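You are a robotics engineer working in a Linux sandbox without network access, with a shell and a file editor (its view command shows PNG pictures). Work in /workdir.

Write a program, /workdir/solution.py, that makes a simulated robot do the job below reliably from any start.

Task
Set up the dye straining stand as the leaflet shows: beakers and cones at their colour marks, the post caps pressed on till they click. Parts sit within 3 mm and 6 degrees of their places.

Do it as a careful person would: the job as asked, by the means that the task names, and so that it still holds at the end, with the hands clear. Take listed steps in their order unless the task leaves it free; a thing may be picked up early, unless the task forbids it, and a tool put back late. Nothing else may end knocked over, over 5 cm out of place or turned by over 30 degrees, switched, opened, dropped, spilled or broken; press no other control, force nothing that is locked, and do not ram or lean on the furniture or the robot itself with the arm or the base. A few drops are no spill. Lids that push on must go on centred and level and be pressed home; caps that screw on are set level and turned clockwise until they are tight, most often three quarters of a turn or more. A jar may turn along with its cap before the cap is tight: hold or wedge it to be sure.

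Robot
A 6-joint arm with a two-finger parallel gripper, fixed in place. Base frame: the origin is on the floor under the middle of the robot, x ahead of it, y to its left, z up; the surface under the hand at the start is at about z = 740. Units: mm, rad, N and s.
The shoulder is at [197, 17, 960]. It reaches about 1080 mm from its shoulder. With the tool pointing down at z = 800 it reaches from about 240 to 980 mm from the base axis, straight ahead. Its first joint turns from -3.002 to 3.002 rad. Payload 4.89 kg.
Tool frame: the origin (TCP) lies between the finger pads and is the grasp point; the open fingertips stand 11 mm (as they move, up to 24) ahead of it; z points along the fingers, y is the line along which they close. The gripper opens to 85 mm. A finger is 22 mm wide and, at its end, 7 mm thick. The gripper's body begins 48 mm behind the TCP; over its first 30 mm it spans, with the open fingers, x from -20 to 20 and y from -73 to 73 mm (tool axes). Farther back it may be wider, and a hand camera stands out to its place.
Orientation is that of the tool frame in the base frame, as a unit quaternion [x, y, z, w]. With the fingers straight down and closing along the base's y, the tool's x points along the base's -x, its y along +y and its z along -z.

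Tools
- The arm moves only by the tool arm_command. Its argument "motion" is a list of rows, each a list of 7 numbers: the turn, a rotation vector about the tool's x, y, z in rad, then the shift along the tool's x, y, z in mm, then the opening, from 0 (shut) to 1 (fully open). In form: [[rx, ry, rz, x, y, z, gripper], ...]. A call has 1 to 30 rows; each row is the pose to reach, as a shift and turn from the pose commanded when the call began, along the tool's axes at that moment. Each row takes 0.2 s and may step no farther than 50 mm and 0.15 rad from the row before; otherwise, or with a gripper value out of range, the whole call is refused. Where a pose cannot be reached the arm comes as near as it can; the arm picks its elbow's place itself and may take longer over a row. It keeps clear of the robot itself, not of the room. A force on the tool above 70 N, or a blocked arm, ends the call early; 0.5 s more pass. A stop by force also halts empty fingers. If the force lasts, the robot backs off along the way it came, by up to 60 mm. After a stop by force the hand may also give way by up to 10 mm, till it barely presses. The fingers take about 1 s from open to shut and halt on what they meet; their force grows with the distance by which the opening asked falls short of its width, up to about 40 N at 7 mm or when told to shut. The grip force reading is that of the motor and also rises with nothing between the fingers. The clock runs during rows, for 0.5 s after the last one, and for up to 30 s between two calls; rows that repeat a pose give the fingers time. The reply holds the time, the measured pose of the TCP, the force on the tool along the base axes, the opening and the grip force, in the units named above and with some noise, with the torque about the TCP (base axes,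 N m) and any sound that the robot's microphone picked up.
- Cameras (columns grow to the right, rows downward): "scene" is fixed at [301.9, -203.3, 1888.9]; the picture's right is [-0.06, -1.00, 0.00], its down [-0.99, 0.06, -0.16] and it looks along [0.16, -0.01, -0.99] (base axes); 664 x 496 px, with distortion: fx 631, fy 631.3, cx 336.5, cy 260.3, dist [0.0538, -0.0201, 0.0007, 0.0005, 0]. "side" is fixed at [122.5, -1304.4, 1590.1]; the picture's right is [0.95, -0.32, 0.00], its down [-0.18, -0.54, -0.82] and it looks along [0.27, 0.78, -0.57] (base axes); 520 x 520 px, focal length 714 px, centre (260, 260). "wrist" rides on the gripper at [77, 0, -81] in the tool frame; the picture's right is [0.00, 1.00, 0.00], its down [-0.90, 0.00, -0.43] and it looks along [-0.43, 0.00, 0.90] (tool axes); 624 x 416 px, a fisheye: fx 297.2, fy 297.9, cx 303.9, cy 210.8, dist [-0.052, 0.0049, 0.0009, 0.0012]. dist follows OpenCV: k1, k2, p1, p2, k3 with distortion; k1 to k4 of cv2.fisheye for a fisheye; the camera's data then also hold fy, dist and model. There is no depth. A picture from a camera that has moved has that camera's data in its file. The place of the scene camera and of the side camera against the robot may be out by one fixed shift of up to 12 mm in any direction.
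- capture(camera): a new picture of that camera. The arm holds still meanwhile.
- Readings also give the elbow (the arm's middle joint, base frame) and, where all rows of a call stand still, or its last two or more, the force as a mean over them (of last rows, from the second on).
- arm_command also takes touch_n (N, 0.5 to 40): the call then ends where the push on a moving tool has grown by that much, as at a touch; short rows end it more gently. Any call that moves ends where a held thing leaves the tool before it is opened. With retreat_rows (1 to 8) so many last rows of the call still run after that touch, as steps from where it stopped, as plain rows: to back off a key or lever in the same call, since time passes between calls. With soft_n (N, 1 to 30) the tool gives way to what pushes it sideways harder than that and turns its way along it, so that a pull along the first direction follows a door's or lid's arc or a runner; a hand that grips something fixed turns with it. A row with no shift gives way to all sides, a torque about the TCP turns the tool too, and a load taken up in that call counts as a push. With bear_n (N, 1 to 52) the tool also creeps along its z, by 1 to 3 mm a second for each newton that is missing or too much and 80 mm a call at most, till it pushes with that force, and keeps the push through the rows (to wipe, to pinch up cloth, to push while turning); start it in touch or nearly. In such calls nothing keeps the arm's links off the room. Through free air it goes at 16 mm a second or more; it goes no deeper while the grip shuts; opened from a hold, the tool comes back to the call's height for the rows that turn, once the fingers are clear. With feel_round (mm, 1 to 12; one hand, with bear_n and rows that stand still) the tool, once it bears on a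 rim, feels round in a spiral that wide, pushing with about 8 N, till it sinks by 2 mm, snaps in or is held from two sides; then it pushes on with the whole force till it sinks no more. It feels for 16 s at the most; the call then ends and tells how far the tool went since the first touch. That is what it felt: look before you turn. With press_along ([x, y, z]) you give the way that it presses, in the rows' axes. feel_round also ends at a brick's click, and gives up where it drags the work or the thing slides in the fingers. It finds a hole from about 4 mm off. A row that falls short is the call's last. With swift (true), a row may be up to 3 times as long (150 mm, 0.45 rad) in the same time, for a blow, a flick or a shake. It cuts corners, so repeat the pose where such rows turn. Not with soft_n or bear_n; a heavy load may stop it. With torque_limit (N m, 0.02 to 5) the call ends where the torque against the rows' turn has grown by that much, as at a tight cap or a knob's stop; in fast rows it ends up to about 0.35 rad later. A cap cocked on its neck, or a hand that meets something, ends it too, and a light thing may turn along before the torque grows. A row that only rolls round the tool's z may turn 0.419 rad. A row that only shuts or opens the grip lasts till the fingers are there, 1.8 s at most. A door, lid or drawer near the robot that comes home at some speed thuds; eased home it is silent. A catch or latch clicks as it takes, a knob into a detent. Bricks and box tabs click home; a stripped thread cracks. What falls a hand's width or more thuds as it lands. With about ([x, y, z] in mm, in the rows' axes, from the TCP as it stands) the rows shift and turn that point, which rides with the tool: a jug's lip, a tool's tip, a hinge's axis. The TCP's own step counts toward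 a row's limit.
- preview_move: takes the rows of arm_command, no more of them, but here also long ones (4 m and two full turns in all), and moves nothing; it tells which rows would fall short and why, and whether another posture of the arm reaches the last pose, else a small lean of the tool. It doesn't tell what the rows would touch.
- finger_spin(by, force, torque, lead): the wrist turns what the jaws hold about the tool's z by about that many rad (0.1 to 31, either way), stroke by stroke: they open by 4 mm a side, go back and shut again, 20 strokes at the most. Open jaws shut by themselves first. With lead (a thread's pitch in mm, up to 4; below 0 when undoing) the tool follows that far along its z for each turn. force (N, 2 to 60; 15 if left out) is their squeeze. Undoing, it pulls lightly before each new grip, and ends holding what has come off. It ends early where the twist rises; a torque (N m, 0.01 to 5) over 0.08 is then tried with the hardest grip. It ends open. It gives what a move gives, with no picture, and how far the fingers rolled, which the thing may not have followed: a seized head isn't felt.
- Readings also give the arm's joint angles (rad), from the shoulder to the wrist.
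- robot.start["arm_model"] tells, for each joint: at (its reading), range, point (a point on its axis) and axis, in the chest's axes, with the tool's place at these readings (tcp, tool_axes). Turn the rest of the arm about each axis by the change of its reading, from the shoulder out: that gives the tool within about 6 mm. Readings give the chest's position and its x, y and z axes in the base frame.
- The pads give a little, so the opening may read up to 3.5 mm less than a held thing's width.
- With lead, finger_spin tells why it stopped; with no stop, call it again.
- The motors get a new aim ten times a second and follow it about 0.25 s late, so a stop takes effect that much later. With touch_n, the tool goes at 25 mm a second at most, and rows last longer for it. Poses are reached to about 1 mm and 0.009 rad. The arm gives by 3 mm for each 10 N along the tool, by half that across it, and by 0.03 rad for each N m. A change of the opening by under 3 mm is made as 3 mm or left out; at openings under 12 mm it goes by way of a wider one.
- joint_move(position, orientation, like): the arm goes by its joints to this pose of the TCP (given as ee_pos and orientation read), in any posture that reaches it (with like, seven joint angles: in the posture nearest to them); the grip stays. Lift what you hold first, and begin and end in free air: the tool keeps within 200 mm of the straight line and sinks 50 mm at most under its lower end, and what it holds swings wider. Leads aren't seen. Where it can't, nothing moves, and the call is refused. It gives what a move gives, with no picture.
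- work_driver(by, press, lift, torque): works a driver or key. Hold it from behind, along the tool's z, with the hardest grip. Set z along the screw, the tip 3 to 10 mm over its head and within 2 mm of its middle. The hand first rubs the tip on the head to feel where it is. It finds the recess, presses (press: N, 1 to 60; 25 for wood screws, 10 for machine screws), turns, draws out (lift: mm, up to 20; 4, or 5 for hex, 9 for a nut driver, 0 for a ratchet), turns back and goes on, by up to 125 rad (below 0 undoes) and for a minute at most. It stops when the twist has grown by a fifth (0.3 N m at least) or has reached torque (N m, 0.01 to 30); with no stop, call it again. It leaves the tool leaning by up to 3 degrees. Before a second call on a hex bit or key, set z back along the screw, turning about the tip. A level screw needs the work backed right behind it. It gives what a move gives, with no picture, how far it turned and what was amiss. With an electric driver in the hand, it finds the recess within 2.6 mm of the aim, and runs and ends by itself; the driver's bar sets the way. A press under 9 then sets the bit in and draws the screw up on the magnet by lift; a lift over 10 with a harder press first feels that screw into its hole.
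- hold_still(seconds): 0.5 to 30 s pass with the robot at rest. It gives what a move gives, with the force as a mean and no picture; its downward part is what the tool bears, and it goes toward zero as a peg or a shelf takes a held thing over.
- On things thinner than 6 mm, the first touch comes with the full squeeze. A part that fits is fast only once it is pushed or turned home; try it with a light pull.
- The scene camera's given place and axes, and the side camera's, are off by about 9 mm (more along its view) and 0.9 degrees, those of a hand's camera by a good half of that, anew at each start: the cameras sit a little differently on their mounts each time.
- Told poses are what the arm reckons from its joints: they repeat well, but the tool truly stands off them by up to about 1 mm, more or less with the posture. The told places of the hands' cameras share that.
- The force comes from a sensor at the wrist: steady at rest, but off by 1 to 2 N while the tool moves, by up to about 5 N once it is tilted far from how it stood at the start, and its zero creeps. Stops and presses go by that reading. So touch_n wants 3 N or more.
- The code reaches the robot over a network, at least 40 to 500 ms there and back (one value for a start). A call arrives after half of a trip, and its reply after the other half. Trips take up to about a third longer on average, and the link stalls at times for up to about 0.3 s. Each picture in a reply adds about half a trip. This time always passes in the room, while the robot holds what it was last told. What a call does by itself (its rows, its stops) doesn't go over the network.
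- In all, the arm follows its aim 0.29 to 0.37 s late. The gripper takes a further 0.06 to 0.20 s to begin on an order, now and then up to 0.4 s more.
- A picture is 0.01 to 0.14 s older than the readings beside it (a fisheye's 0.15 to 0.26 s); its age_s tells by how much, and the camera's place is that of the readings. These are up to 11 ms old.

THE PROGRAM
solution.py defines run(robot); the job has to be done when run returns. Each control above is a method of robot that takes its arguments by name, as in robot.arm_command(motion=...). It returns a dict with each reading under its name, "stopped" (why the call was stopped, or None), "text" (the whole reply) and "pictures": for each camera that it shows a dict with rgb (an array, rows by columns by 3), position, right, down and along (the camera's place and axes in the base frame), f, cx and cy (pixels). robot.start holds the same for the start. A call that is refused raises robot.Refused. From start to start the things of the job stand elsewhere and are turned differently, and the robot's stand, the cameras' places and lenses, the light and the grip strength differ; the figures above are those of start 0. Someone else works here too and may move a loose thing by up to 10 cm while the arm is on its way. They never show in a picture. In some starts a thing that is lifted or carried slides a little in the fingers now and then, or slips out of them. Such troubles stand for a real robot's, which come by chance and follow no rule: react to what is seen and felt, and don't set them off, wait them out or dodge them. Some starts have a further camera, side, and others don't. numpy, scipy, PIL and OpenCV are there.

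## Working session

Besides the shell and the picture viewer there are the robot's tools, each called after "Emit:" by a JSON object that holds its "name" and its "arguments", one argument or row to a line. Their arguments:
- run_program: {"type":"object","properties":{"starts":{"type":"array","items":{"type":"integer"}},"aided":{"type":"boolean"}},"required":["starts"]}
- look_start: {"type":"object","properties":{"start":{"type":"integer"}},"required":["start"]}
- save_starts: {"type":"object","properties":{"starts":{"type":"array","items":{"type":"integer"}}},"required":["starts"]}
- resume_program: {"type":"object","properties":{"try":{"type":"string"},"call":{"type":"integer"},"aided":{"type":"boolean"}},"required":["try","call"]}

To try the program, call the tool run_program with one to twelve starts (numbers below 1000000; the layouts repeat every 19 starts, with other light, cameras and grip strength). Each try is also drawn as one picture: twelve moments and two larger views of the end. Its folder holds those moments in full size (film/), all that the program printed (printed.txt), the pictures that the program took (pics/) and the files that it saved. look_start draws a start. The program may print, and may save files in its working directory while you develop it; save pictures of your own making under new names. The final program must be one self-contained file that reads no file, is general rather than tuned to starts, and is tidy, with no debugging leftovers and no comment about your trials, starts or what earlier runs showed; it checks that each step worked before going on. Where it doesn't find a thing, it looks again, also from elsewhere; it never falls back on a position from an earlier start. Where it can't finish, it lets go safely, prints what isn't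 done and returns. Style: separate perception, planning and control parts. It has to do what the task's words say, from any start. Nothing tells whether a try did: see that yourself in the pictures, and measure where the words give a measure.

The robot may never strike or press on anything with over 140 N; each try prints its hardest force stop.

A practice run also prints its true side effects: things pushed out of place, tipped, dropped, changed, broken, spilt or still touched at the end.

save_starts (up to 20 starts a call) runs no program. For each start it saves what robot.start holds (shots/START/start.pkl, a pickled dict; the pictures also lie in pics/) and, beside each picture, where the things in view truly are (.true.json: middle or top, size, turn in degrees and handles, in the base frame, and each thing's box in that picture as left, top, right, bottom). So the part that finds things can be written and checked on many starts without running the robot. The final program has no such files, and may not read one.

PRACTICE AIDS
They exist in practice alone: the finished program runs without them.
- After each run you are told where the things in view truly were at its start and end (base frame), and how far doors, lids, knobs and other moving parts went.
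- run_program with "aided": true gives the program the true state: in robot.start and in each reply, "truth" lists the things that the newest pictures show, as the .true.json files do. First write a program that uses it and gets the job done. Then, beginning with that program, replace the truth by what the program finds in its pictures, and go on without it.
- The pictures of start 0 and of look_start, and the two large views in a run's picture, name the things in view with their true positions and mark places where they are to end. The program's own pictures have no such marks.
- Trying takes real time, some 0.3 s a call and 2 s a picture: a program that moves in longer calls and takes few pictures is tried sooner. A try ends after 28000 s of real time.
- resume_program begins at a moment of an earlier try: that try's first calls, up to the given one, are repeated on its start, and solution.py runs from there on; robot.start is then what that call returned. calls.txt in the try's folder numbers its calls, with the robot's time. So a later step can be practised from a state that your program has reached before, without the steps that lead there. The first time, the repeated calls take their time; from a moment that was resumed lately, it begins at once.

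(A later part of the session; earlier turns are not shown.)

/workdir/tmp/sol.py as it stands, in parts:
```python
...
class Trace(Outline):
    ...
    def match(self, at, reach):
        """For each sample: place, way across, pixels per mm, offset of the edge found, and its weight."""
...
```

Emit:
{"name": "run_program", "arguments": {
  "starts": [2,3,4,5,6,7,8,9,10,11,13,16],
  "aided": true
}}

```text
start 2: the program ran to its end; ended at 664 s after 383 calls; force stops 0; side effects: none; picture: runs/011_start2/film.png
truly, at the start (base frame, mm): stand base middle [530.0, -240.0, 765.0], turned -90.0 degrees; well plate middle [360.0, 54.0, 755.0], turned -110.0 degrees; bridge middle [358.0, -215.0, 755.0], turned -98.0 degrees; square post middle [600.0, 140.0, 816.0], turned -90.0 degrees; square post middle [600.0, 60.0, 816.0], turned -90.0 degrees; yellow beaker middle [495.0, 63.0, 778.0], turned -90.0 degrees; yellow filter cone middle [595.0, -619.0, 789.0], turned -90.0 degrees; mesh sieve middle [443.0, -436.0, 759.0], turned -80.0 degrees; pink beaker middle [531.0, -22.0, 778.0], turned 141.0 degrees; pink filter cone middle [595.0, -471.0, 789.0], turned -90.0 degrees; mesh sieve middle [498.0, -521.0, 759.0], turned -139.0 degrees; teal beaker middle [543.0, 135.0, 778.0], turned -46.0 degrees; teal filter cone middle [595.0, -545.0, 789.0], turned -90.0 degrees; mesh sieve middle [427.0, -638.0, 759.0], turned 111.0 degrees; pestle middle [594.0, 7.0, 795.0], turned 81.0 degrees; post cap middle [355.0, -529.0, 758.0], turned -107.0 degrees
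truly, at the end (base frame, mm): stand base middle [530.0, -240.0, 765.0], turned -90.0 degrees; well plate middle [548.0, -240.0, 777.0], turned 90.0 degrees; bridge middle [549.0, -241.0, 872.0], turned -90.0 degrees; square post middle [548.0, -368.0, 822.0], turned 180.0 degrees; square post middle [548.0, -112.0, 822.0], turned -90.0 degrees; yellow beaker middle [548.0, -166.0, 800.0], turned -135.0 degrees; yellow filter cone middle [549.0, -167.0, 860.0], turned -77.0 degrees; mesh sieve middle [549.0, -167.0, 895.0], turned -50.0 degrees; pink beaker middle [548.0, -240.0, 800.0], turned 126.0 degrees; pink filter cone middle [549.0, -241.0, 860.0], turned -90.0 degrees; mesh sieve middle [549.0, -241.0, 895.0], turned -154.0 degrees; teal beaker middle [548.0, -315.0, 800.0], turned -106.0 degrees; teal filter cone middle [548.0, -314.0, 860.0], turned -76.0 degrees; mesh sieve middle [549.0, -315.0, 895.0], turned 142.0 degrees; pestle middle [494.0, -358.0, 801.0], turned 96.0 degrees; post cap middle [548.0, -112.0, 887.0], turned -78.0 degrees
The stand is set up.

start 3: the program ran to its end; ended at 976 s after 529 calls; force stops 0; side effects: none; picture: runs/011_start3/film.png
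truly, at the start (base frame, mm): stand base middle [430.0, -390.0, 765.0], turned -90.0 degrees; well plate middle [295.0, -85.0, 755.0], turned -90.0 degrees; bridge middle [277.0, -446.0, 755.0], turned -100.0 degrees; square post middle [500.0, -10.0, 816.0], turned -90.0 degrees; square post middle [500.0, -90.0, 816.0], turned -90.0 degrees; yellow beaker middle [395.0, -87.0, 778.0], turned -90.0 degrees; yellow filter cone middle [495.0, -769.0, 789.0], turned -90.0 degrees; mesh sieve middle [385.0, -602.0, 759.0], turned -90.0 degrees; pink beaker middle [480.0, -160.0, 778.0], turned -172.0 degrees; pink filter cone middle [495.0, -621.0, 789.0], turned -90.0 degrees; mesh sieve middle [407.0, -771.0, 759.0], turned 70.0 degrees; teal beaker middle [395.0, -5.0, 778.0], turned -90.0 degrees; teal filter cone middle [495.0, -695.0, 789.0], turned -90.0 degrees; mesh sieve middle [313.0, -777.0, 759.0], turned -100.0 degrees; pestle middle [524.0, -225.0, 795.0], turned -33.0 degrees; post cap middle [295.0, -630.0, 758.0], turned -90.0 degrees
truly, at the end (base frame, mm): stand base middle [430.0, -391.0, 765.0], turned -90.0 degrees; well plate middle [448.0, -391.0, 777.0], turned 90.0 degrees; bridge middle [449.0, -392.0, 872.0], turned -90.0 degrees; square post middle [449.0, -519.0, 822.0], turned 180.0 degrees; square post middle [449.0, -263.0, 822.0], turned 180.0 degrees; yellow beaker middle [449.0, -317.0, 800.0], turned -120.0 degrees; yellow filter cone middle [497.0, -772.0, 789.0], turned -87.0 degrees; mesh sieve middle [385.0, -602.0, 759.0], turned -90.0 degrees; pink beaker middle [449.0, -391.0, 800.0], turned 174.0 degrees; pink filter cone middle [449.0, -392.0, 860.0], turned -90.0 degrees; mesh sieve middle [407.0, -771.0, 759.0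], turned 70.0 degrees; teal beaker middle [448.0, -466.0, 800.0], turned -119.0 degrees; teal filter cone middle [449.0, -466.0, 860.0], turned -90.0 degrees; mesh sieve middle [313.0, -777.0, 759.0], turned -100.0 degrees; pestle middle [524.0, -225.0, 795.0], turned -33.0 degrees; post cap middle [449.0, -263.0, 887.0], turned -59.0 degrees
Setback: the yellow cone would not go into its place.
Setback: the yellow cone would not go into its place.
Setback: the yellow cone would not go into its place.
Setback: the yellow cone would not go into its place.
Not done: yellow cone, sieve for the yellow cone, sieve for the pink cone, sieve for the teal cone, pestle.

start 4: the program ran to its end; ended at 849 s after 493 calls; force stops 0; side effects: none; picture: runs/011_start4/film.png
truly, at the start (base frame, mm): stand base middle [480.0, -290.0, 765.0], turned -90.0 degrees; well plate middle [334.0, -23.0, 755.0], turned -97.0 degrees; bridge middle [345.0, -290.0, 755.0], turned -90.0 degrees; square post middle [550.0, 90.0, 816.0], turned -90.0 degrees; square post middle [550.0, 10.0, 816.0], turned -90.0 degrees; yellow beaker middle [420.0, 1.0, 778.0], turned -160.0 degrees; yellow filter cone middle [545.0, -669.0, 789.0], turned -90.0 degrees; mesh sieve middle [415.0, -514.0, 759.0], turned -96.0 degrees; pink beaker middle [504.0, -54.0, 778.0], turned -176.0 degrees; pink filter cone middle [545.0, -521.0, 789.0], turned -90.0 degrees; mesh sieve middle [435.0, -588.0, 759.0], turned -90.0 degrees; teal beaker middle [492.0, 89.0, 778.0], turned -62.0 degrees; teal filter cone middle [545.0, -595.0, 789.0], turned -90.0 degrees; mesh sieve middle [372.0, -685.0, 759.0], turned -25.0 degrees; pestle middle [571.0, -116.0, 795.0], turned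 18.0 degrees; post cap middle [332.0, -511.0, 758.0], turned 127.0 degrees
truly, at the end (base frame, mm): stand base middle [480.0, -290.0, 765.0], turned -90.0 degrees; well plate middle [498.0, -291.0, 777.0], turned -90.0 degrees; bridge middle [498.0, -291.0, 872.0], turned -90.0 degrees; square post middle [498.0, -419.0, 822.0], turned -180.0 degrees; square post middle [498.0, -162.0, 822.0], turned -91.0 degrees; yellow beaker middle [498.0, -217.0, 800.0], turned 154.0 degrees; yellow filter cone middle [499.0, -217.0, 860.0], turned -75.0 degrees; mesh sieve middle [499.0, -217.0, 895.0], turned -66.0 degrees; pink beaker middle [498.0, -291.0, 800.0], turned 169.0 degrees; pink filter cone middle [497.0, -291.0, 860.0], turned -75.0 degrees; mesh sieve middle [497.0, -364.0, 895.0], turned -75.0 degrees; teal beaker middle [498.0, -365.0, 800.0], turned -121.0 degrees; teal filter cone middle [497.0, -365.0, 860.0], turned -91.0 degrees; mesh sieve middle [498.0, -291.0, 895.0], turned 6.0 degrees; pestle middle [444.0, -408.0, 801.0], turned 19.0 degrees; post cap middle [498.0, -162.0, 887.0], turned 155.0 degrees
Setback: the teal cone would not go into its place.
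Setback: the sieve for the pink cone would not go into its place.
The stand is set up.

start 5: the program ran to its end; ended at 722 s after 403 calls; force stops 0; side effects: none; picture: runs/011_start5/film.png
truly, at the start (base frame, mm): stand base middle [535.0, -190.0, 765.0], turned -89.0 degrees; well plate middle [356.0, 189.0, 755.0], turned 93.0 degrees; bridge middle [366.0, -168.0, 755.0], turned 92.0 degrees; square post middle [602.0, 191.0, 816.0], turned -89.0 degrees; square post middle [602.0, 111.0, 816.0], turned -89.0 degrees; yellow beaker middle [497.0, 113.0, 778.0], turned -89.0 degrees; yellow filter cone middle [603.0, -568.0, 789.0], turned -89.0 degrees; mesh sieve middle [455.0, -405.0, 759.0], turned -179.0 degrees; pink beaker middle [473.0, 46.0, 778.0], turned 101.0 degrees; pink filter cone middle [602.0, -420.0, 789.0], turned -89.0 degrees; mesh sieve middle [493.0, -488.0, 759.0], turned -89.0 degrees; teal beaker middle [531.0, 188.0, 778.0], turned -109.0 degrees; teal filter cone middle [603.0, -494.0, 789.0], turned -89.0 degrees; mesh sieve middle [463.0, -574.0, 759.0], turned -120.0 degrees; pestle middle [553.0, 21.0, 795.0], turned 119.0 degrees; post cap middle [398.0, -364.0, 758.0], turned 129.0 degrees
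truly, at the end (base frame, mm): stand base middle [535.0, -190.0, 765.0], turned -90.0 degrees; well plate middle [553.0, -190.0, 777.0], turned -90.0 degrees; bridge middle [553.0, -191.0, 872.0], turned 91.0 degrees; square post middle [554.0, -318.0, 822.0], turned -180.0 degrees; square post middle [552.0, -62.0, 822.0], turned -90.0 degrees; yellow beaker middle [552.0, -116.0, 800.0], turned -164.0 degrees; yellow filter cone middle [553.0, -117.0, 860.0], turned -77.0 degrees; mesh sieve middle [553.0, -117.0, 895.0], turned -149.0 degrees; pink beaker middle [554.0, -190.0, 800.0], turned 86.0 degrees; pink filter cone middle [554.0, -190.0, 860.0], turned -75.0 degrees; mesh sieve middle [555.0, -190.0, 895.0], turned -75.0 degrees; teal beaker middle [554.0, -265.0, 800.0], turned -169.0 degrees; teal filter cone middle [554.0, -265.0, 860.0], turned -75.0 degrees; mesh sieve middle [554.0, -266.0, 895.0], turned -104.0 degrees; pestle middle [501.0, -308.0, 801.0], turned 164.0 degrees; post cap middle [552.0, -62.0, 887.0], turned -168.0 degrees
Setback: the yellow cone would not go into its place.
The stand is set up.

start 6: the program ran to its end; ended at 606 s after 363 calls; force stops 0; side effects: none; picture: runs/011_start6/film.png
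truly, at the start (base frame, mm): stand base middle [530.0, -290.0, 765.0], turned -90.0 degrees; well plate middle [370.0, 77.0, 755.0], turned 67.0 degrees; bridge middle [395.0, -290.0, 755.0], turned -90.0 degrees; square post middle [600.0, 90.0, 816.0], turned -90.0 degrees; square post middle [600.0, 10.0, 816.0], turned -90.0 degrees; yellow beaker middle [517.0, 23.0, 778.0], turned -157.0 degrees; yellow filter cone middle [595.0, -669.0, 789.0], turned -90.0 degrees; mesh sieve middle [485.0, -502.0, 759.0], turned -90.0 degrees; pink beaker middle [498.0, -95.0, 778.0], turned 95.0 degrees; pink filter cone middle [595.0, -521.0, 789.0], turned -90.0 degrees; mesh sieve middle [405.0, -682.0, 759.0], turned 93.0 degrees; teal beaker middle [493.0, 140.0, 778.0], turned 79.0 degrees; teal filter cone middle [595.0, -595.0, 789.0], turned -90.0 degrees; mesh sieve middle [514.0, -608.0, 759.0], turned 100.0 degrees; pestle middle [557.0, -51.0, 795.0], turned 36.0 degrees; post cap middle [383.0, -496.0, 758.0], turned -35.0 degrees
truly, at the end (base frame, mm): stand base middle [530.0, -290.0, 765.0], turned -90.0 degrees; well plate middle [548.0, -290.0, 777.0], turned -90.0 degrees; bridge middle [549.0, -291.0, 872.0], turned -90.0 degrees; square post middle [548.0, -418.0, 822.0], turned 180.0 degrees; square post middle [548.0, -163.0, 822.0], turned -90.0 degrees; yellow beaker middle [548.0, -216.0, 800.0], turned 158.0 degrees; yellow filter cone middle [549.0, -217.0, 860.0], turned -75.0 degrees; mesh sieve middle [549.0, -217.0, 895.0], turned -75.0 degrees; pink beaker middle [548.0, -290.0, 800.0], turned 64.0 degrees; pink filter cone middle [549.0, -292.0, 860.0], turned -76.0 degrees; mesh sieve middle [550.0, -365.0, 895.0], turned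 124.0 degrees; teal beaker middle [547.0, -364.0, 800.0], turned 19.0 degrees; teal filter cone middle [549.0, -365.0, 860.0], turned -75.0 degrees; mesh sieve middle [549.0, -292.0, 895.0], turned 70.0 degrees; pestle middle [494.0, -408.0, 801.0], turned 52.0 degrees; post cap middle [548.0, -163.0, 887.0], turned -4.0 degrees
The stand is set up.

start 7: the program ran to its end; ended at 537 s after 281 calls; force stops 0; side effects: none; picture: runs/011_start7/film.png
truly, at the start (base frame, mm): stand base middle [532.0, -296.0, 765.0], turned -89.0 degrees; well plate middle [366.0, 53.0, 755.0], turned 80.0 degrees; bridge middle [387.0, -286.0, 755.0], turned 103.0 degrees; square post middle [598.0, 85.0, 816.0], turned -89.0 degrees; square post middle [599.0, 5.0, 816.0], turned -89.0 degrees; yellow beaker middle [524.0, 11.0, 778.0], turned -135.0 degrees; yellow filter cone middle [601.0, -674.0, 789.0], turned -89.0 degrees; mesh sieve middle [515.0, -516.0, 759.0], turned 87.0 degrees; pink beaker middle [511.0, -76.0, 778.0], turned 167.0 degrees; pink filter cone middle [599.0, -526.0, 789.0], turned -89.0 degrees; mesh sieve middle [424.0, -542.0, 759.0], turned -64.0 degrees; teal beaker middle [473.0, 88.0, 778.0], turned -3.0 degrees; teal filter cone middle [600.0, -600.0, 789.0], turned -89.0 degrees; mesh sieve middle [514.0, -708.0, 759.0], turned 71.0 degrees; pestle middle [576.0, -75.0, 795.0], turned -67.0 degrees; post cap middle [359.0, -580.0, 758.0], turned -91.0 degrees
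truly, at the end (base frame, mm): stand base middle [532.0, -296.0, 765.0], turned -89.0 degrees; well plate middle [550.0, -296.0, 777.0], turned 91.0 degrees; bridge middle [557.0, -290.0, 880.0], turned 90.0 degrees; square post middle [552.0, -421.0, 837.0], turned 177.0 degrees; square post middle [553.0, -165.0, 823.0], turned -89.0 degrees; yellow beaker middle [549.0, -222.0, 800.0], turned -180.0 degrees; yellow filter cone middle [601.0, -674.0, 789.0], turned -89.0 degrees; mesh sieve middle [515.0, -516.0, 759.0], turned 87.0 degrees; pink beaker middle [551.0, -297.0, 800.0], turned 153.0 degrees; pink filter cone middle [599.0, -526.0, 789.0], turned -89.0 degrees; mesh sieve middle [424.0, -542.0, 759.0], turned -64.0 degrees; teal beaker middle [551.0, -371.0, 800.0], turned -63.0 degrees; teal filter cone middle [600.0, -600.0, 789.0], turned -89.0 degrees; mesh sieve middle [514.0, -708.0, 759.0], turned 71.0 degrees; pestle middle [576.0, -75.0, 795.0], turned -67.0 degrees; post cap middle [557.0, -161.0, 888.0], turned -60.0 degrees
Setback: the second cap does not sit in its place.
Setback: the second cap would not go into its place.
Setback: no cap was found that the hand can take.
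Setback: no cap was found that the hand can take.
Not done: second cap, yellow cone, pink cone, teal cone, sieve for the yellow cone, sieve for the pink cone, sieve for the teal cone, pestle.

start 8: the program ran to its end; ended at 1036 s after 610 calls; force stops 0; side effects: none; picture: runs/011_start8/film.png
truly, at the start (base frame, mm): stand base middle [532.0, -378.0, 765.0], turned 100.0 degrees; well plate middle [377.0, -16.0, 755.0], turned -93.0 degrees; bridge middle [391.0, -391.0, 755.0], turned -90.0 degrees; square post middle [593.0, -9.0, 816.0], turned -90.0 degrees; square post middle [594.0, -89.0, 816.0], turned -90.0 degrees; yellow beaker middle [489.0, -87.0, 778.0], turned -90.0 degrees; yellow filter cone middle [594.0, -768.0, 789.0], turned -90.0 degrees; mesh sieve middle [483.0, -602.0, 759.0], turned -90.0 degrees; pink beaker middle [517.0, -157.0, 778.0], turned -118.0 degrees; pink filter cone middle [593.0, -620.0, 789.0], turned -90.0 degrees; mesh sieve middle [483.0, -688.0, 759.0], turned -90.0 degrees; teal beaker middle [473.0, -22.0, 778.0], turned 1.0 degrees; teal filter cone middle [593.0, -694.0, 789.0], turned -90.0 degrees; mesh sieve middle [518.0, -766.0, 759.0], turned -97.0 degrees; pestle middle [606.0, -129.0, 795.0], turned -154.0 degrees; post cap middle [307.0, -574.0, 749.0], turned 169.0 degrees
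truly, at the end (base frame, mm): stand base middle [532.0, -378.0, 765.0], turned 100.0 degrees; well plate middle [514.0, -381.0, 777.0], turned 99.0 degrees; bridge middle [515.0, -382.0, 872.0], turned -80.0 degrees; square post middle [493.0, -255.0, 822.0], turned -170.0 degrees; square post middle [536.0, -507.0, 822.0], turned -80.0 degrees; yellow beaker middle [526.0, -454.0, 800.0], turned -120.0 degrees; yellow filter cone middle [527.0, -454.0, 860.0], turned -74.0 degrees; mesh sieve middle [528.0, -454.0, 895.0], turned -90.0 degrees; pink beaker middle [515.0, -381.0, 800.0], turned -148.0 degrees; pink filter cone middle [515.0, -382.0, 860.0], turned -93.0 degrees; mesh sieve middle [515.0, -382.0, 895.0], turned -90.0 degrees; teal beaker middle [503.0, -309.0, 800.0], turned -45.0 degrees; teal filter cone middle [503.0, -308.0, 860.0], turned -76.0 degrees; mesh sieve middle [503.0, -309.0, 895.0], turned -142.0 degrees; pestle middle [547.0, -255.0, 801.0], turned 71.0 degrees; post cap middle [493.0, -255.0, 887.0], turned 130.0 degrees
Setback: the pink cone would not go into its place.
Setback: the pink cone would not go into its place.
Setback: the pink cone would not go into its place.
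The stand is set up.

start 9: the program crashed; ended at 423 s after 239 calls; force stops 0; side effects: ds cone yellow on the floor; strainer leaflet is still touched; picture: runs/011_start9/film.png
truly, at the start (base frame, mm): stand base middle [480.0, -190.0, 765.0], turned -90.0 degrees; well plate middle [335.0, 80.0, 755.0], turned -87.0 degrees; bridge middle [345.0, -190.0, 755.0], turned -90.0 degrees; square post middle [550.0, 190.0, 816.0], turned -90.0 degrees; square post middle [550.0, 110.0, 816.0], turned -90.0 degrees; yellow beaker middle [496.0, 131.0, 778.0], turned -176.0 degrees; yellow filter cone middle [545.0, -569.0, 789.0], turned -90.0 degrees; mesh sieve middle [399.0, -389.0, 759.0], turned -166.0 degrees; pink beaker middle [460.0, 14.0, 778.0], turned -87.0 degrees; pink filter cone middle [545.0, -421.0, 789.0], turned -90.0 degrees; mesh sieve middle [435.0, -488.0, 759.0], turned -90.0 degrees; teal beaker middle [473.0, 214.0, 778.0], turned -149.0 degrees; teal filter cone middle [545.0, -495.0, 789.0], turned -90.0 degrees; mesh sieve middle [395.0, -574.0, 759.0], turned 166.0 degrees; pestle middle [449.0, 77.0, 795.0], turned 178.0 degrees; post cap middle [255.0, -438.0, 749.0], turned -148.0 degrees
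truly, at the end (base frame, mm): stand base middle [490.0, -177.0, 765.0], turned -92.0 degrees; well plate middle [508.0, -178.0, 777.0], turned -92.0 degrees; bridge middle [497.0, -196.0, 883.0], turned -89.0 degrees; square post middle [500.0, -296.0, 826.0], turned 178.0 degrees; square post middle [495.0, -64.0, 839.0], turned -92.0 degrees; yellow beaker middle [511.0, -104.0, 800.0], turned 166.0 degrees; yellow filter cone middle [511.0, -821.0, 19.0], turned 145.0 degrees; mesh sieve middle [391.0, -400.0, 759.0], turned 180.0 degrees; pink beaker middle [508.0, -178.0, 800.0], turned -105.0 degrees; pink filter cone middle [547.0, -693.0, 772.0], turned -82.0 degrees; mesh sieve middle [445.0, -663.0, 750.0], turned -63.0 degrees; teal beaker middle [505.0, -251.0, 800.0], turned 133.0 degrees; teal filter cone middle [557.0, -767.0, 762.0], turned -92.0 degrees; mesh sieve middle [389.0, -582.0, 759.0], turned 158.0 degrees; pestle middle [449.0, 77.0, 795.0], turned 178.0 degrees; post cap middle [546.0, 171.0, 760.0], turned -150.0 degrees
Setback: the first cap does not sit in its place.
Setback: the second cap could not be brought over its place.
Traceback (most recent call last):
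  File "solution.py", line 1872, in run
    try: _run(robot)
         ~~~~^^^^^^^
  File "solution.py", line 1778, in run
    Job(robot).run()
    ~~~~~~~~~~~~~~^^
  File "solution.py", line 1766, in run
    if not self.undone(self.steps) or not self.build():
                                          ~~~~~~~~~~^^
  File "solution.py", line 1743, in build
    self.attempt(step)
    ~~~~~~~~~~~~^^^^^^
  File "solution.py", line 1794, in g
    r=f(*a,**k)
  File "solution.py", line 1718, in attempt
    if self.approach(name, plan):
       ~~~~~~~~~~~~~^^^^^^^^^^^^
  File "solution.py", line 1567, in approach
    if not scene.locate(name, [view]):
           ~~~~~~~~~~~~^^^^^^^^^^^^^^
  File "solution.py", line 1794, in g
    r=f(*a,**k)
  File "solution.py", line 994, in locate
    found = self.search(body.shape, views, others, body.middle, thorough=not convincing(best))
  File "solution.py", line 953, in search
    for body in proposals(shape, rests, views, level, masks, near, reach)[:5]:
                ~~~~~~~~~^^^^^^^^^^^^^^^^^^^^^^^^^^^^^^^^^^^^^^^^^^^^^^^^
  File "solution.py", line 810, in proposals
    found += Chart(view, level, known).candidates(shape, rests, centre, extent)
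             ~~~~~^^^^^^^^^^^^^^^^^^^^
  File "solution.py", line 705, in __init__
    self.origin, self.size = self.eye[:2] + steps[0], len(steps)
                                            ~~~~~^^^
IndexError: index 0 is out of bounds for axis 0 with size 0

start 10: the program ran to its end; ended at 1146 s after 691 calls; force stops 0; side effects: none; picture: runs/011_start10/film.png
truly, at the start (base frame, mm): stand base middle [530.0, -240.0, 765.0], turned -90.0 degrees; well plate middle [358.0, 82.0, 755.0], turned 94.0 degrees; bridge middle [345.0, -211.0, 754.0], turned -89.0 degrees; square post middle [600.0, 140.0, 816.0], turned -90.0 degrees; square post middle [600.0, 60.0, 816.0], turned -90.0 degrees; yellow beaker middle [450.0, 75.0, 778.0], turned -46.0 degrees; yellow filter cone middle [595.0, -619.0, 789.0], turned -90.0 degrees; mesh sieve middle [485.0, -452.0, 759.0], turned -90.0 degrees; pink beaker middle [535.0, 38.0, 778.0], turned 65.0 degrees; pink filter cone middle [595.0, -471.0, 789.0], turned -90.0 degrees; mesh sieve middle [514.0, -571.0, 759.0], turned 17.0 degrees; teal beaker middle [492.0, 180.0, 778.0], turned 66.0 degrees; teal filter cone middle [595.0, -545.0, 789.0], turned -90.0 degrees; mesh sieve middle [397.0, -628.0, 759.0], turned 105.0 degrees; pestle middle [470.0, -46.0, 795.0], turned 25.0 degrees; post cap middle [395.0, -480.0, 758.0], turned -90.0 degrees
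truly, at the end (base frame, mm): stand base middle [530.0, -240.0, 765.0], turned -90.0 degrees; well plate middle [548.0, -241.0, 777.0], turned -90.0 degrees; bridge middle [549.0, -241.0, 872.0], turned -90.0 degrees; square post middle [549.0, -369.0, 822.0], turned 180.0 degrees; square post middle [549.0, -113.0, 822.0], turned -90.0 degrees; yellow beaker middle [547.0, -167.0, 800.0], turned -92.0 degrees; yellow filter cone middle [549.0, -167.0, 860.0], turned -77.0 degrees; mesh sieve middle [549.0, -242.0, 895.0], turned -75.0 degrees; pink beaker middle [548.0, -241.0, 800.0], turned 35.0 degrees; pink filter cone middle [549.0, -242.0, 860.0], turned -89.0 degrees; mesh sieve middle [548.0, -315.0, 895.0], turned -13.0 degrees; teal beaker middle [548.0, -315.0, 800.0], turned 6.0 degrees; teal filter cone middle [548.0, -316.0, 860.0], turned -78.0 degrees; mesh sieve middle [549.0, -167.0, 895.0], turned 135.0 degrees; pestle middle [494.0, -358.0, 801.0], turned 55.0 degrees; post cap middle [549.0, -113.0, 887.0], turned -59.0 degrees
Setback: the yellow cone would not go into its place.
Setback: the teal cone would not go into its place.
Setback: the teal cone would not go into its place.
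Setback: the sieve for the yellow cone would not go into its place.
The stand is set up.

start 11: the program ran to its end; ended at 1382 s after 820 calls; force stops 0; side effects: ds cone yellow on the floor; picture: runs/011_start11/film.png
truly, at the start (base frame, mm): stand base middle [480.0, -290.0, 765.0], turned -90.0 degrees; well plate middle [345.0, 15.0, 755.0], turned -90.0 degrees; bridge middle [345.0, -290.0, 755.0], turned -90.0 degrees; square post middle [550.0, 90.0, 816.0], turned -90.0 degrees; square post middle [550.0, 10.0, 816.0], turned -90.0 degrees; yellow beaker middle [445.0, 13.0, 778.0], turned -90.0 degrees; yellow filter cone middle [545.0, -669.0, 789.0], turned -90.0 degrees; mesh sieve middle [415.0, -510.0, 759.0], turned 3.0 degrees; pink beaker middle [460.0, -69.0, 778.0], turned -159.0 degrees; pink filter cone middle [545.0, -521.0, 789.0], turned -90.0 degrees; mesh sieve middle [456.0, -652.0, 759.0], turned -69.0 degrees; teal beaker middle [423.0, 92.0, 778.0], turned -99.0 degrees; teal filter cone middle [545.0, -595.0, 789.0], turned -90.0 degrees; mesh sieve middle [347.0, -699.0, 759.0], turned 30.0 degrees; pestle middle [540.0, -93.0, 795.0], turned 90.0 degrees; post cap middle [259.0, -483.0, 749.0], turned -30.0 degrees
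truly, at the end (base frame, mm): stand base middle [493.0, -593.0, 765.0], turned -96.0 degrees; well plate middle [511.0, -594.0, 777.0], turned -97.0 degrees; bridge middle [635.0, -676.0, 769.0], turned -87.0 degrees; square post middle [587.0, -744.0, 770.0], turned -6.0 degrees; square post middle [577.0, -552.0, 784.0], turned -86.0 degrees; yellow beaker middle [520.0, -521.0, 800.0], turned -127.0 degrees; yellow filter cone middle [510.0, -1444.0, 19.0], turned -164.0 degrees; mesh sieve middle [391.0, -600.0, 759.0], turned -46.0 degrees; pink beaker middle [512.0, -594.0, 800.0], turned 172.0 degrees; pink filter cone middle [554.0, -803.0, 772.0], turned -90.0 degrees; mesh sieve middle [451.0, -767.0, 750.0], turned -79.0 degrees; teal beaker middle [504.0, -668.0, 800.0], turned -166.0 degrees; teal filter cone middle [555.0, -878.0, 759.0], turned -43.0 degrees; mesh sieve middle [347.0, -699.0, 759.0], turned 30.0 degrees; pestle middle [541.0, -92.0, 795.0], turned 90.0 degrees; post cap middle [548.0, 74.0, 760.0], turned 32.0 degrees
Setback: the fingers did not close on the bridge.
Setback: the first cap does not sit in its place.
Setback: the second cap would not go into its place.
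Setback: the first cap would not go into its place.
Setback: the second cap would not go into its place.
Setback: the first cap would not go into its place.
Setback: the second cap would not go into its place.
Setback: the first cap would not go into its place.
Setback: the second cap would not go into its place.
Not done: first cap, second cap, yellow cone, pink cone, teal cone, sieve for the yellow cone, sieve for the pink cone, sieve for the teal cone, pestle.

start 13: the program ran to its end; ended at 1576 s after 752 calls; force stops 0; side effects: none; picture: runs/011_start13/film.png
truly, at the start (base frame, mm): stand base middle [530.0, -240.0, 765.0], turned -90.0 degrees; well plate middle [395.0, 65.0, 755.0], turned -90.0 degrees; bridge middle [395.0, -240.0, 755.0], turned -90.0 degrees; square post middle [600.0, 140.0, 816.0], turned -90.0 degrees; square post middle [600.0, 60.0, 816.0], turned -90.0 degrees; yellow beaker middle [473.0, 62.0, 778.0], turned -148.0 degrees; yellow filter cone middle [595.0, -619.0, 789.0], turned -90.0 degrees; mesh sieve middle [485.0, -452.0, 759.0], turned -90.0 degrees; pink beaker middle [478.0, -44.0, 778.0], turned 120.0 degrees; pink filter cone middle [595.0, -471.0, 789.0], turned -90.0 degrees; mesh sieve middle [485.0, -538.0, 759.0], turned -90.0 degrees; teal beaker middle [495.0, 145.0, 778.0], turned -90.0 degrees; teal filter cone middle [595.0, -545.0, 789.0], turned -90.0 degrees; mesh sieve middle [464.0, -637.0, 759.0], turned -72.0 degrees; pestle middle [565.0, -29.0, 795.0], turned 52.0 degrees; post cap middle [395.0, -480.0, 758.0], turned -90.0 degrees
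truly, at the end (base frame, mm): stand base middle [531.0, -241.0, 765.0], turned -90.0 degrees; well plate middle [549.0, -241.0, 777.0], turned 90.0 degrees; bridge middle [549.0, -242.0, 872.0], turned -90.0 degrees; square post middle [549.0, -369.0, 822.0], turned 180.0 degrees; square post middle [549.0, -113.0, 822.0], turned -90.0 degrees; yellow beaker middle [549.0, -167.0, 800.0], turned 167.0 degrees; yellow filter cone middle [550.0, -168.0, 860.0], turned -78.0 degrees; mesh sieve middle [551.0, -169.0, 895.0], turned -60.0 degrees; pink beaker middle [549.0, -241.0, 800.0], turned 104.0 degrees; pink filter cone middle [550.0, -242.0, 860.0], turned -91.0 degrees; mesh sieve middle [550.0, -242.0, 895.0], turned -75.0 degrees; teal beaker middle [548.0, -315.0, 800.0], turned -150.0 degrees; teal filter cone middle [550.0, -316.0, 860.0], turned -76.0 degrees; mesh sieve middle [550.0, -317.0, 895.0], turned -41.0 degrees; pestle middle [495.0, -358.0, 801.0], turned 82.0 degrees; post cap middle [549.0, -113.0, 887.0], turned -60.0 degrees
Setback: the yellow cone would not go into its place.
Setback: the pink cone would not go into its place.
Setback: the teal cone would not go into its place.
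Setback: the yellow cone would not go into its place.
Setback: the pink cone would not go into its place.
Setback: the yellow cone would not go into its place.
The stand is set up.

start 16: the program ran to its end; ended at 839 s after 429 calls; force stops 0; side effects: none; picture: runs/011_start16/film.png
truly, at the start (base frame, mm): stand base middle [584.0, -194.0, 765.0], turned -91.0 degrees; well plate middle [423.0, 193.0, 755.0], turned 79.0 degrees; bridge middle [429.0, -111.0, 755.0], turned -94.0 degrees; square post middle [659.0, 185.0, 816.0], turned -91.0 degrees; square post middle [658.0, 105.0, 816.0], turned -91.0 degrees; yellow beaker middle [570.0, 128.0, 778.0], turned -178.0 degrees; yellow filter cone middle [643.0, -574.0, 789.0], turned -91.0 degrees; mesh sieve middle [536.0, -405.0, 759.0], turned -91.0 degrees; pink beaker middle [565.0, 7.0, 778.0], turned 105.0 degrees; pink filter cone middle [645.0, -426.0, 789.0], turned -91.0 degrees; mesh sieve middle [542.0, -557.0, 759.0], turned -88.0 degrees; teal beaker middle [547.0, 250.0, 775.0], turned -123.0 degrees; teal filter cone middle [644.0, -500.0, 789.0], turned -91.0 degrees; mesh sieve middle [463.0, -608.0, 759.0], turned 69.0 degrees; pestle middle [651.0, 61.0, 795.0], turned 175.0 degrees; post cap middle [360.0, -396.0, 749.0], turned 103.0 degrees
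truly, at the end (base frame, mm): stand base middle [584.0, -194.0, 765.0], turned -91.0 degrees; well plate middle [602.0, -194.0, 777.0], turned -91.0 degrees; bridge middle [602.0, -194.0, 872.0], turned -91.0 degrees; square post middle [600.0, -322.0, 822.0], turned -91.0 degrees; square post middle [604.0, -66.0, 822.0], turned 0.0 degrees; yellow beaker middle [604.0, -120.0, 800.0], turned 123.0 degrees; yellow filter cone middle [604.0, -120.0, 860.0], turned -76.0 degrees; mesh sieve middle [604.0, -120.0, 895.0], turned -61.0 degrees; pink beaker middle [602.0, -194.0, 800.0], turned 76.0 degrees; pink filter cone middle [603.0, -195.0, 860.0], turned -91.0 degrees; mesh sieve middle [604.0, -195.0, 895.0], turned -103.0 degrees; teal beaker middle [600.0, -268.0, 800.0], turned 91.0 degrees; teal filter cone middle [602.0, -269.0, 860.0], turned -91.0 degrees; mesh sieve middle [601.0, -269.0, 895.0], turned 84.0 degrees; pestle middle [546.0, -311.0, 801.0], turned 174.0 degrees; post cap middle [600.0, -322.0, 887.0], turned -88.0 degrees
Setback: no cap was found that the hand can take.
Setback: no cap was found that the hand can take.
Setback: no cap was found that the hand can take.
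The stand is set up.
```

```bash
cd /workdir && grep -h TRUTH runs/011_start2/dev.txt runs/011_start6/dev.txt | cut -c1-700; for r in 7 9 11; do echo == $r; awk '/STEP first cap/{f=1} f' runs/011_start$r/dev.txt | grep -v "stand True" | awk '/SETBACK/{n++} {print} n==1{c++} c>12{exit}' | tail -34 | sed 's/ \+/ /g' | cut -c1-150; done
```

```text
TRUTH [('stand base', [749.0, 782.0]), ('well plate', [771.0, 783.0]), ('bridge', [866.0, 878.0]), ('square post', [755.0, 889.0]), ('square post', [755.0, 889.0]), ('yellow beaker', [771.0, 829.0]), ('yellow filter cone', [826.0, 895.0]), ('mesh sieve', [885.0, 906.0]), ('pink beaker', [771.0, 829.0]), ('pink filter cone', [826.0, 895.0]), ('mesh sieve', [885.0, 906.0]), ('teal beaker', [771.0, 829.0]), ('teal filter cone', [826.0, 895.0]), ('mesh sieve', [885.0, 906.0]), ('pestle', [755.0, 847.0]), ('post cap', [878.0, 896.0])]
TRUTH [('stand base', [749.0, 782.0]), ('well plate', [771.0, 783.0]), ('bridge', [866.0, 878.0]), ('square post', [755.0, 889.0]), ('square post', [755.0, 889.0]), ('yellow beaker', [771.0, 829.0]), ('yellow filter cone', [826.0, 895.0]), ('mesh sieve', [885.0, 906.0]), ('pink beaker', [771.0, 829.0]), ('pink filter cone', [826.0, 895.0]), ('mesh sieve', [885.0, 906.0]), ('teal beaker', [771.0, 829.0]), ('teal filter cone', [826.0, 895.0]), ('mesh sieve', [885.0, 906.0]), ('pestle', [755.0, 847.0]), ('post cap', [878.0, 896.0])]
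== 7
 send 12 {'touch_n': 4} ok short [ 0.32 -0.3 -0.2 ] F [-0.4 0.4 -1.4] op 36.0 
 look 55 t=350 aim-view [-0.21 -0.65 -0.08] 0.29
 held sup 0.65 n 62 d [-0.86 -0.06 -0. ] rot [-0. -0. 0.] FRESH
 TRUE mesh sieve in tool [100.87 22.76 16.5 ] err [-101.73 -22.82 1.68] tilt 0 est 0.1
 grasped op 21.6 of 22 gf 27.3
 look 56 t=356 aim-view [ 0.26 1.11 -0.16] 0.48
 held sup 0.67 n 62 d [-0.06 -0.05 -0. ] rot [0.01 0. 0. ] 
 TRUE square post in tool [ -1.73 2.26 139.01] err [ 0.81 -2.37 -120.82] tilt 0 est 0.6
 look 57 t=358 aim-view [-0.45 -0.34 -0.54] 0.40
 held sup 0.64 n 62 d [0.01 0.02 0. ] rot [0.01 0. 0. ] 
 TRUE square post in tool [ -0.85 0.24 101.34] err [ -0.06 -0.34 -83.16] tilt 0 est 0.2
 seated second post [0. 0. 0.] rel [-0.25 -0.04 0. ]
 send 13 {'touch_n': 5} NOT short [ 0.04 1.3 -5.11] F [-1. 0.9 0.1] op 21.6 stopped in row 13: TOUCH
 misfit [1.33 2.12 0.25]
 send 8 {'bear_n': 32} ok short [-1.1 0.3 3.8] F [-0.6 2.1 33.4] op 21.6 heard: snap
 look 58 t=373 aim-view [ 0.94 -1.46 3.31] 0.44
 misfit [0.73 2.38 0.03]
 look 59 t=375 aim-view [0.1 0.49 0.09] 0.02
 misfit [0.66 2.69 0.07]
 look 60 t=377 aim-view [-0.14 -0.7 -0.31] 0.02
 misfit [0.57 3.4 0.16]
SETBACK the second cap does not sit in its place
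STEP second cap t=377 real=975 call=209
 plan loose cap 0 final (550.7 -424.7 879.9 | yaw -135.0 tilt 0.2) lean 0/0 yaw -135/-45 open 36
 look 61 t=382 aim-view [0.34 0.98 0.73] 0.34
 locate loose cap 0 True (550.8 -425.2 877.4 | yaw -44.9 tilt 0.5) moved [ 0.08 -0.49 -2.46] sup 0.85
 send 12 {'touch_n': 4} ok short [-0.55 -0.33 -0.63] F [-0.2 -0.4 -0.4] op 36.0 
 look 62 t=389 aim-view [-0.72 -0.36 -0.64] 0.40
 held sup 0.77 n 62 d [-0.9 -0.18 -0. ] rot [-0.07 0. -0. ] FRESH
 TRUE square post in tool [ 1.32 0.51 83.06] err [ -2.22 -0.69 -64.44] tilt 0 est 0.7
 grasped op 21.6 of 22 gf 26.9
 look 63 t=396 aim-view [0.97 0.2 0.35] 0.24
 held sup 0.54 n 62 d [-0.26 0. 0. ] rot [-0.02 -0. 0. ] 
 TRUE square post in tool [-8.01 0.93 82.78] err [ 6.85 -1.11 -64.16] tilt 7 est 0.2
== 9
 send 12 {'touch_n': 4} ok short [-0.06 -0.37 -0.04] F [ 0.4 -0.5 0.5] op 36.9 
 look 50 t=317 aim-view [ 0.54 -0.38 -0.28] 0.21
 held sup 0.62 n 60 d [-0.44 0.06 0. ] rot [ 0.02 -0. -0. ] FRESH
 TRUE mesh sieve in tool [-49.46 45.6 16.82] err [ 49.02 -45.54 1.2 ] tilt 0 est 0.2
 grasped op 21.6 of 22 gf 21.0
 look 51 t=323 aim-view [-0.64 0.52 -0.09] 0.11
 held sup 0.83 n 60 d [-0.06 0.03 0. ] rot [ 0.03 -0. -0. ] 
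 TRUE square post in tool [ -0.1 0.02 138.04] err [ -0.4 0.06 -120.02] tilt 0 est 0.2
 look 52 t=325 aim-view [ 0.42 -0.46 0.17] 0.10
 held sup 0.80 n 60 d [0.03 0. 0. ] rot [0.03 0. 0. ] 
 TRUE square post in tool [-1.58 0.17 99.9 ] err [ 1.11 -0.08 -81.88] tilt 0 est 0.2
 seated first post [-0.02 -0.03 0. ] rel [ 0.27 -0.28 -0. ]
 send 13 {'touch_n': 5} NOT short [-0.05 0.44 -5.99] F [ 0.2 -0.1 1.3] op 21.6 stopped in row 13: TOUCH
 misfit [0.45 2.99 0.12]
 send 8 {'bear_n': 32} ok short [-1.2 0.2 4.4] F [-1.8 0.5 30.8] op 21.6 heard: snap
 look 53 t=340 aim-view [ 0.71 -0.22 0.9 ] 0.57
 misfit [0.18 2.28 0.04]
 look 54 t=342 aim-view [ 0.08 0.21 -0.1 ] 0.01
 misfit [0.41 3.16 0.18]
 look 55 t=344 aim-view [ 0.03 -0.43 0.23] 0.04
 misfit [0.5 3.46 0.23]
SETBACK the first cap does not sit in its place
STEP second cap t=344 real=910 call=200
 plan loose cap 0 final (497.2 -61.3 879.5 | yaw -45.0 tilt 0.1) lean 0/0 yaw -45/-45 open 36
 look 56 t=346 aim-view [-0.11 0.26 -0.12] 0.35
 locate loose cap 0 True (497.3 -61.4 878.9 | yaw -47.3 tilt 0.0) moved [ 0.1 -0.13 -0.56] sup 0.85
 send 12 {'touch_n': 4} ok short [-0.1 -0.04 -0.08] F [ 0.8 -0.4 0.3] op 36.4 
 look 57 t=354 aim-view [-0.03 0.1 0.2 ] 0.45
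 held sup 0.78 n 59 d [0.17 0.08 0. ] rot [0.03 0. 0. ] FRESH
 TRUE square post in tool [-0.32 0.24 83.72] err [ 0.49 -0.16 -65.66] tilt 0 est 0.3
 grasped op 21.6 of 22 gf 21.5
 look 58 t=358 aim-view [ 0.4 -1.02 -0.79] 0.21
 held sup 0.80 n 53 d [-1.52 0.08 2.53] rot [ 0.03 16.53 -0.01] 
 TRUE square post in tool [22.11 0.88 80.08] err [-23.45 -0.73 -59.49] tilt 20 est 16.8
== 11
 send 12 {'touch_n': 4} ok short [ 0.32 -0.25 0.61] F [0.2 0.1 0.1] op 36.7 
 look 51 t=329 aim-view [ 0.37 -0.77 0.07] 0.27
 held sup 0.63 n 60 d [-0.07 -0.07 0. ] rot [-0.02 -0. 0. ] FRESH
 TRUE mesh sieve in tool [-76.71 -18.4 15.84] err [76.65 18.33 1.53] tilt 0 est 0.2
 grasped op 21.6 of 22 gf 26.1
 look 52 t=336 aim-view [ 0.47 1.2 -1.53] 0.23
 held sup 0.71 n 60 d [-0.11 -0.01 0. ] rot [ 0.01 -0. 0. ] 
 TRUE square post in tool [ 1.35 2.33 138.65] err [ -1.52 -2.41 -121.28] tilt 0 est 0.1
 look 53 t=337 aim-view [-0.86 -0.19 -0.24] 0.09
 held sup 0.63 n 60 d [0.06 0.03 0. ] rot [ 0.01 -0. -0. ] 
 TRUE square post in tool [ 0.87 0.44 99.34] err [ -0.99 -0.49 -81.97] tilt 0 est 0.3
 seated first post [ 0.04 0.05 -0. ] rel [ 0.38 -0.37 0. ]
 send 13 {'touch_n': 5} NOT short [ 0.27 0.65 -6.36] F [0.2 0.3 0.5] op 21.6 stopped in row 12: TOUCH
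 misfit [0.68 3.36 0.13]
 send 8 {'bear_n': 32} ok short [-0.8 0.5 4.5] F [-1. 2.2 32. ] op 21.6 heard: snap
 look 54 t=351 aim-view [ 0.47 -0.32 0.86] 0.56
 misfit [0.17 2.5 0.14]
 look 55 t=352 aim-view [-0.13 -0.02 -0.06] 0.03
 misfit [0.26 2.8 0.24]
 look 56 t=354 aim-view [-0.26 -0.75 0.44] 0.02
 misfit [0.23 2.79 0.26]
SETBACK the first cap does not sit in its place
STEP second cap t=354 real=935 call=209
 plan loose cap 0 final (497.8 -163.2 878.3 | yaw -45.0 tilt 0.2) lean 0/0 yaw -45/-45 open 36
 look 57 t=357 aim-view [ 0.76 0.36 -0.46] 0.14
 locate loose cap 0 True (497.9 -163.1 878.4 | yaw -49.3 tilt 0.7) moved [-0.04 0.09 0.14] sup 0.83
 send 12 {'touch_n': 4} ok short [-0.79 0.38 -0.02] F [ 0.2 0.3 -0.2] op 36.1 
 look 58 t=364 aim-view [-0.65 0.13 -0.24] 0.30
 held sup 0.57 n 61 d [ 0.87 -0.02 0. ] rot [ 0.02 -0. -0. ] FRESH
 TRUE square post in tool [ 1.56 0.61 83.66] err [ -0.68 -0.63 -65.66] tilt 0 est 0.4
 grasped op 21.6 of 22 gf 26.5
 look 59 t=368 aim-view [ 0.06 -1.52 -0.72] 0.39
 held sup 0.77 n 50 d [-2. -0.02 3.43] rot [-0. 17.94 0.01] 
 TRUE square post in tool [25.63 2.09 79.39] err [-26.75 -2.12 -57.97] tilt 22 est 18.2
```

```bash
cd /workdir/tmp && cat > inhand.py <<'EOF'
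import re,glob,sys,collections,numpy as np
np.set_printoptions(precision=2,suppress=True,linewidth=170)
num=lambda s:np.array(s.split(),float)
st=collections.defaultdict(list)
for f in sorted(glob.glob(f'/workdir/runs/{sys.argv[1]}_*/dev.txt')):
    run=f.split('/')[-2]; prev=None
    for l in open(f):
        if l.startswith('STEP'): step=l[5:l.index(' t=')]
        m=re.match(r'\s+look (\d+)',l)
        if m: look=m[1]
        m=re.match(r'\s+held sup (\S+) n (\d+) d \[(.*?)\] rot \[(.*?)\] ?(FRESH)?',l)
        if m:
            h=(float(m[1]),num(m[3]),num(m[4]),bool(m[5])); hl=l
            if not h[3] and (abs(h[1]).max()>1.5 or abs(h[2]).max()>2 or h[0]<.45) and 'est' in sys.argv: print('EST',run,step,look,' '.join(l.split()))
        m=re.match(r'\s+TRUE (.*?) in tool \[(.*?)\] err \[(.*?)\] tilt (\S+) est (\S+)',l)
        if m:
            p,e=num(m[2]),num(m[3])
            if np.linalg.norm(e)>30: prev=None; continue
            st[m[1].split()[-1]].append([*e,h[0]])
            if prev is not None and not h[3] and (np.abs(p-prev[0]).max()>1.9 or abs(float(m[4])-prev[1])>2 and abs(float(m[4])-float(m[5]))>2):
                print('SLID',run,step,look,'true d',p-prev[0],'tilt',m[4],'| est d',h[1],h[2],'sup',h[0],'err',e,'tilt est',m[5])
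            elif np.abs(e).max()>1.9 or abs(float(m[4])-float(m[5]))>2: print('ERR',run,step,look,e,m[4],m[5],h[0])
            prev=(p,float(m[4]))
for k,v in st.items(): print(k,len(v),'mean',np.mean(v,0),'sd',np.std(v,0))
EOF
python3 inhand.py 011 | cut -c1-200 | tail -50
```

```text
ERR 011_start13 pink cone 126 [2.45 0.68 1.41] 1 0.2 0.7
ERR 011_start13 pink cone 127 [1.99 0.9  1.38] 0 0.2 0.66
ERR 011_start13 pink cone 128 [2.07 1.   1.34] 1 0.5 0.68
ERR 011_start13 pink cone 129 [1.99 1.02 1.43] 0 0.2 0.69
ERR 011_start13 pink cone 130 [2.38 0.93 0.8 ] 0 0.2 0.71
ERR 011_start13 pink cone 134 [1.98 0.59 1.31] 0 0.5 0.68
ERR 011_start13 pink cone 135 [1.97 0.67 1.5 ] 0 0.1 0.68
ERR 011_start13 pink cone 136 [1.91 0.02 1.34] 0 0.1 0.69
ERR 011_start13 pink cone 137 [2.17 1.26 1.2 ] 1 0.4 0.71
ERR 011_start13 pink cone 138 [1.93 1.37 1.11] 0 0.0 0.66
ERR 011_start13 teal cone 142 [2.15 1.06 1.58] 0 0.2 0.71
ERR 011_start13 yellow cone 145 [2.02 1.31 0.53] 0 0.3 0.64
ERR 011_start13 yellow cone 148 [1.93 0.93 1.25] 0 0.5 0.65
ERR 011_start13 yellow cone 149 [2.12 0.84 0.4 ] 0 0.1 0.65
ERR 011_start13 yellow cone 151 [2.21 0.6  1.05] 0 0.1 0.68
ERR 011_start13 yellow cone 153 [2.43 0.3  1.4 ] 1 0.6 0.66
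ERR 011_start13 yellow cone 154 [2.42 0.59 0.25] 0 0.2 0.66
ERR 011_start13 yellow cone 158 [2.52 0.4  0.63] 1 0.5 0.69
ERR 011_start13 yellow cone 159 [2.02 1.11 1.32] 0 0.2 0.65
ERR 011_start13 yellow cone 160 [2.26 1.05 1.43] 0 0.3 0.66
ERR 011_start13 yellow cone 167 [1.95 1.32 1.82] 0 0.1 0.65
ERR 011_start13 yellow cone 171 [2.04 0.72 1.35] 0 0.2 0.67
ERR 011_start13 sieve for the yellow cone 180 [1.19 0.69 1.97] 1 0.4 0.73
ERR 011_start13 sieve for the pink cone 184 [1.47 0.81 2.27] 1 0.5 0.82
ERR 011_start13 sieve for the pink cone 185 [1.11 0.93 2.1 ] 1 0.4 0.75
SLID 011_start16 well plate 13 true d [-1.03 -2.81  0.26] tilt 0 | est d [ 0.05 -0.01  0.01] [0.16 0.   0.07] sup 0.64 err [ 1.07  1.16 -0.24] tilt est 0.2
ERR 011_start16 second cap 65 [-1.    1.03 -1.11] 180 171.7 0.5
SLID 011_start16 second cap 66 true d [ 0.13  0.54 -0.39] tilt 98 | est d [-0.41  0.12 -0.  ] [0.01 0.   0.02] sup 0.62 err [-1.54  0.61 -0.72] tilt est 90.0
ERR 011_start16 second cap 76 [  5.48   0.86 -10.11] 90 77.1 0.63
ERR 011_start16 second cap 77 [  5.7    0.56 -11.6 ] 90 0.8 0.58
SLID 011_start16 second cap 81 true d [ 0.02 -1.94 -1.79] tilt 1 | est d [0.04 0.03 0.  ] [ 0.03  0.   -0.02] sup 0.87 err [-1.19  1.12  0.89] tilt est 0.3
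SLID 011_start2 well plate 13 true d [2.06 1.08 0.18] tilt 0 | est d [-0.69  0.1   1.39] [-0.05 -0.1  -0.01] sup 0.72 err [-0.9  -0.43  1.1 ] tilt est 0.4
ERR 011_start3 yellow cone 123 [ 1.99  0.62 -0.63] 1 0.2 0.5
SLID 011_start5 well plate 13 true d [-1.11  2.88  0.16] tilt 0 | est d [-0.1  -0.16  0.  ] [0.14 0.   0.  ] sup 0.57 err [ 1.5  -1.26  0.19] tilt est 0.2
ERR 011_start5 yellow cone 59 [ 2.13 -0.13 -0.62] 0 0.2 0.56
SLID 011_start5 yellow cone 65 true d [-2.32  0.19 -0.25] tilt 3 | est d [-1.    0.04 -0.94] [ 0.   -2.87 -0.  ] sup 0.6 err [ 2.05 -0.02 -0.41] tilt est 2.6
ERR 011_start8 second cap 56 [ 2.31  0.74 -2.96] 180 168.9 0.52
SLID 011_start8 second cap 57 true d [-0.73  0.56 -1.19] tilt 79 | est d [-0.32  0.08  0.  ] [ 0.01 -0.    0.  ] sup 0.56 err [ 2.72  0.27 -1.77] tilt est 90.1
ERR 011_start9 well plate 17 [ 2.47 -0.55  0.22] 1 0.3 0.62
ERR 011_start9 yellow beaker 31 [ 2.67 -0.51 -0.55] 0 0.4 0.7
ERR 011_start9 first cap 63 [-1.03 -0.02 -0.16] 180 172.0 0.65
SLID 011_start9 first cap 64 true d [-1.52  0.45  1.34] tilt 98 | est d [-0.37 -0.08 -0.  ] [-0.01  0.   -0.01] sup 0.62 err [ 0.12 -0.55 -1.5 ] tilt est 90.2
plate 49 mean [ 0.39 -0.23  0.58  0.72] sd [0.93 0.69 0.75 0.09]
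post 75 mean [-0.23 -0.03  0.59  0.77] sd [0.67 0.74 0.67 0.04]
beaker 108 mean [ 0.56 -0.22  0.37  0.85] sd [0.73 0.72 0.71 0.07]
bridge 37 mean [ 0.2  -0.21  0.82  0.69] sd [0.88 0.68 0.77 0.09]
cap 44 mean [-0.24  0.02 -0.38  0.67] sd [1.57 0.74 2.48 0.1 ]
cone 433 mean [0.61 0.23 0.02 0.62] sd [0.92 0.69 0.76 0.05]
sieve 109 mean [-0.07 -0.19  0.52  0.78] sd [0.73 0.75 0.74 0.06]
pestle 25 mean [ 0.5  -0.04  0.64  0.76] sd [0.64 0.73 0.57 0.07]
```

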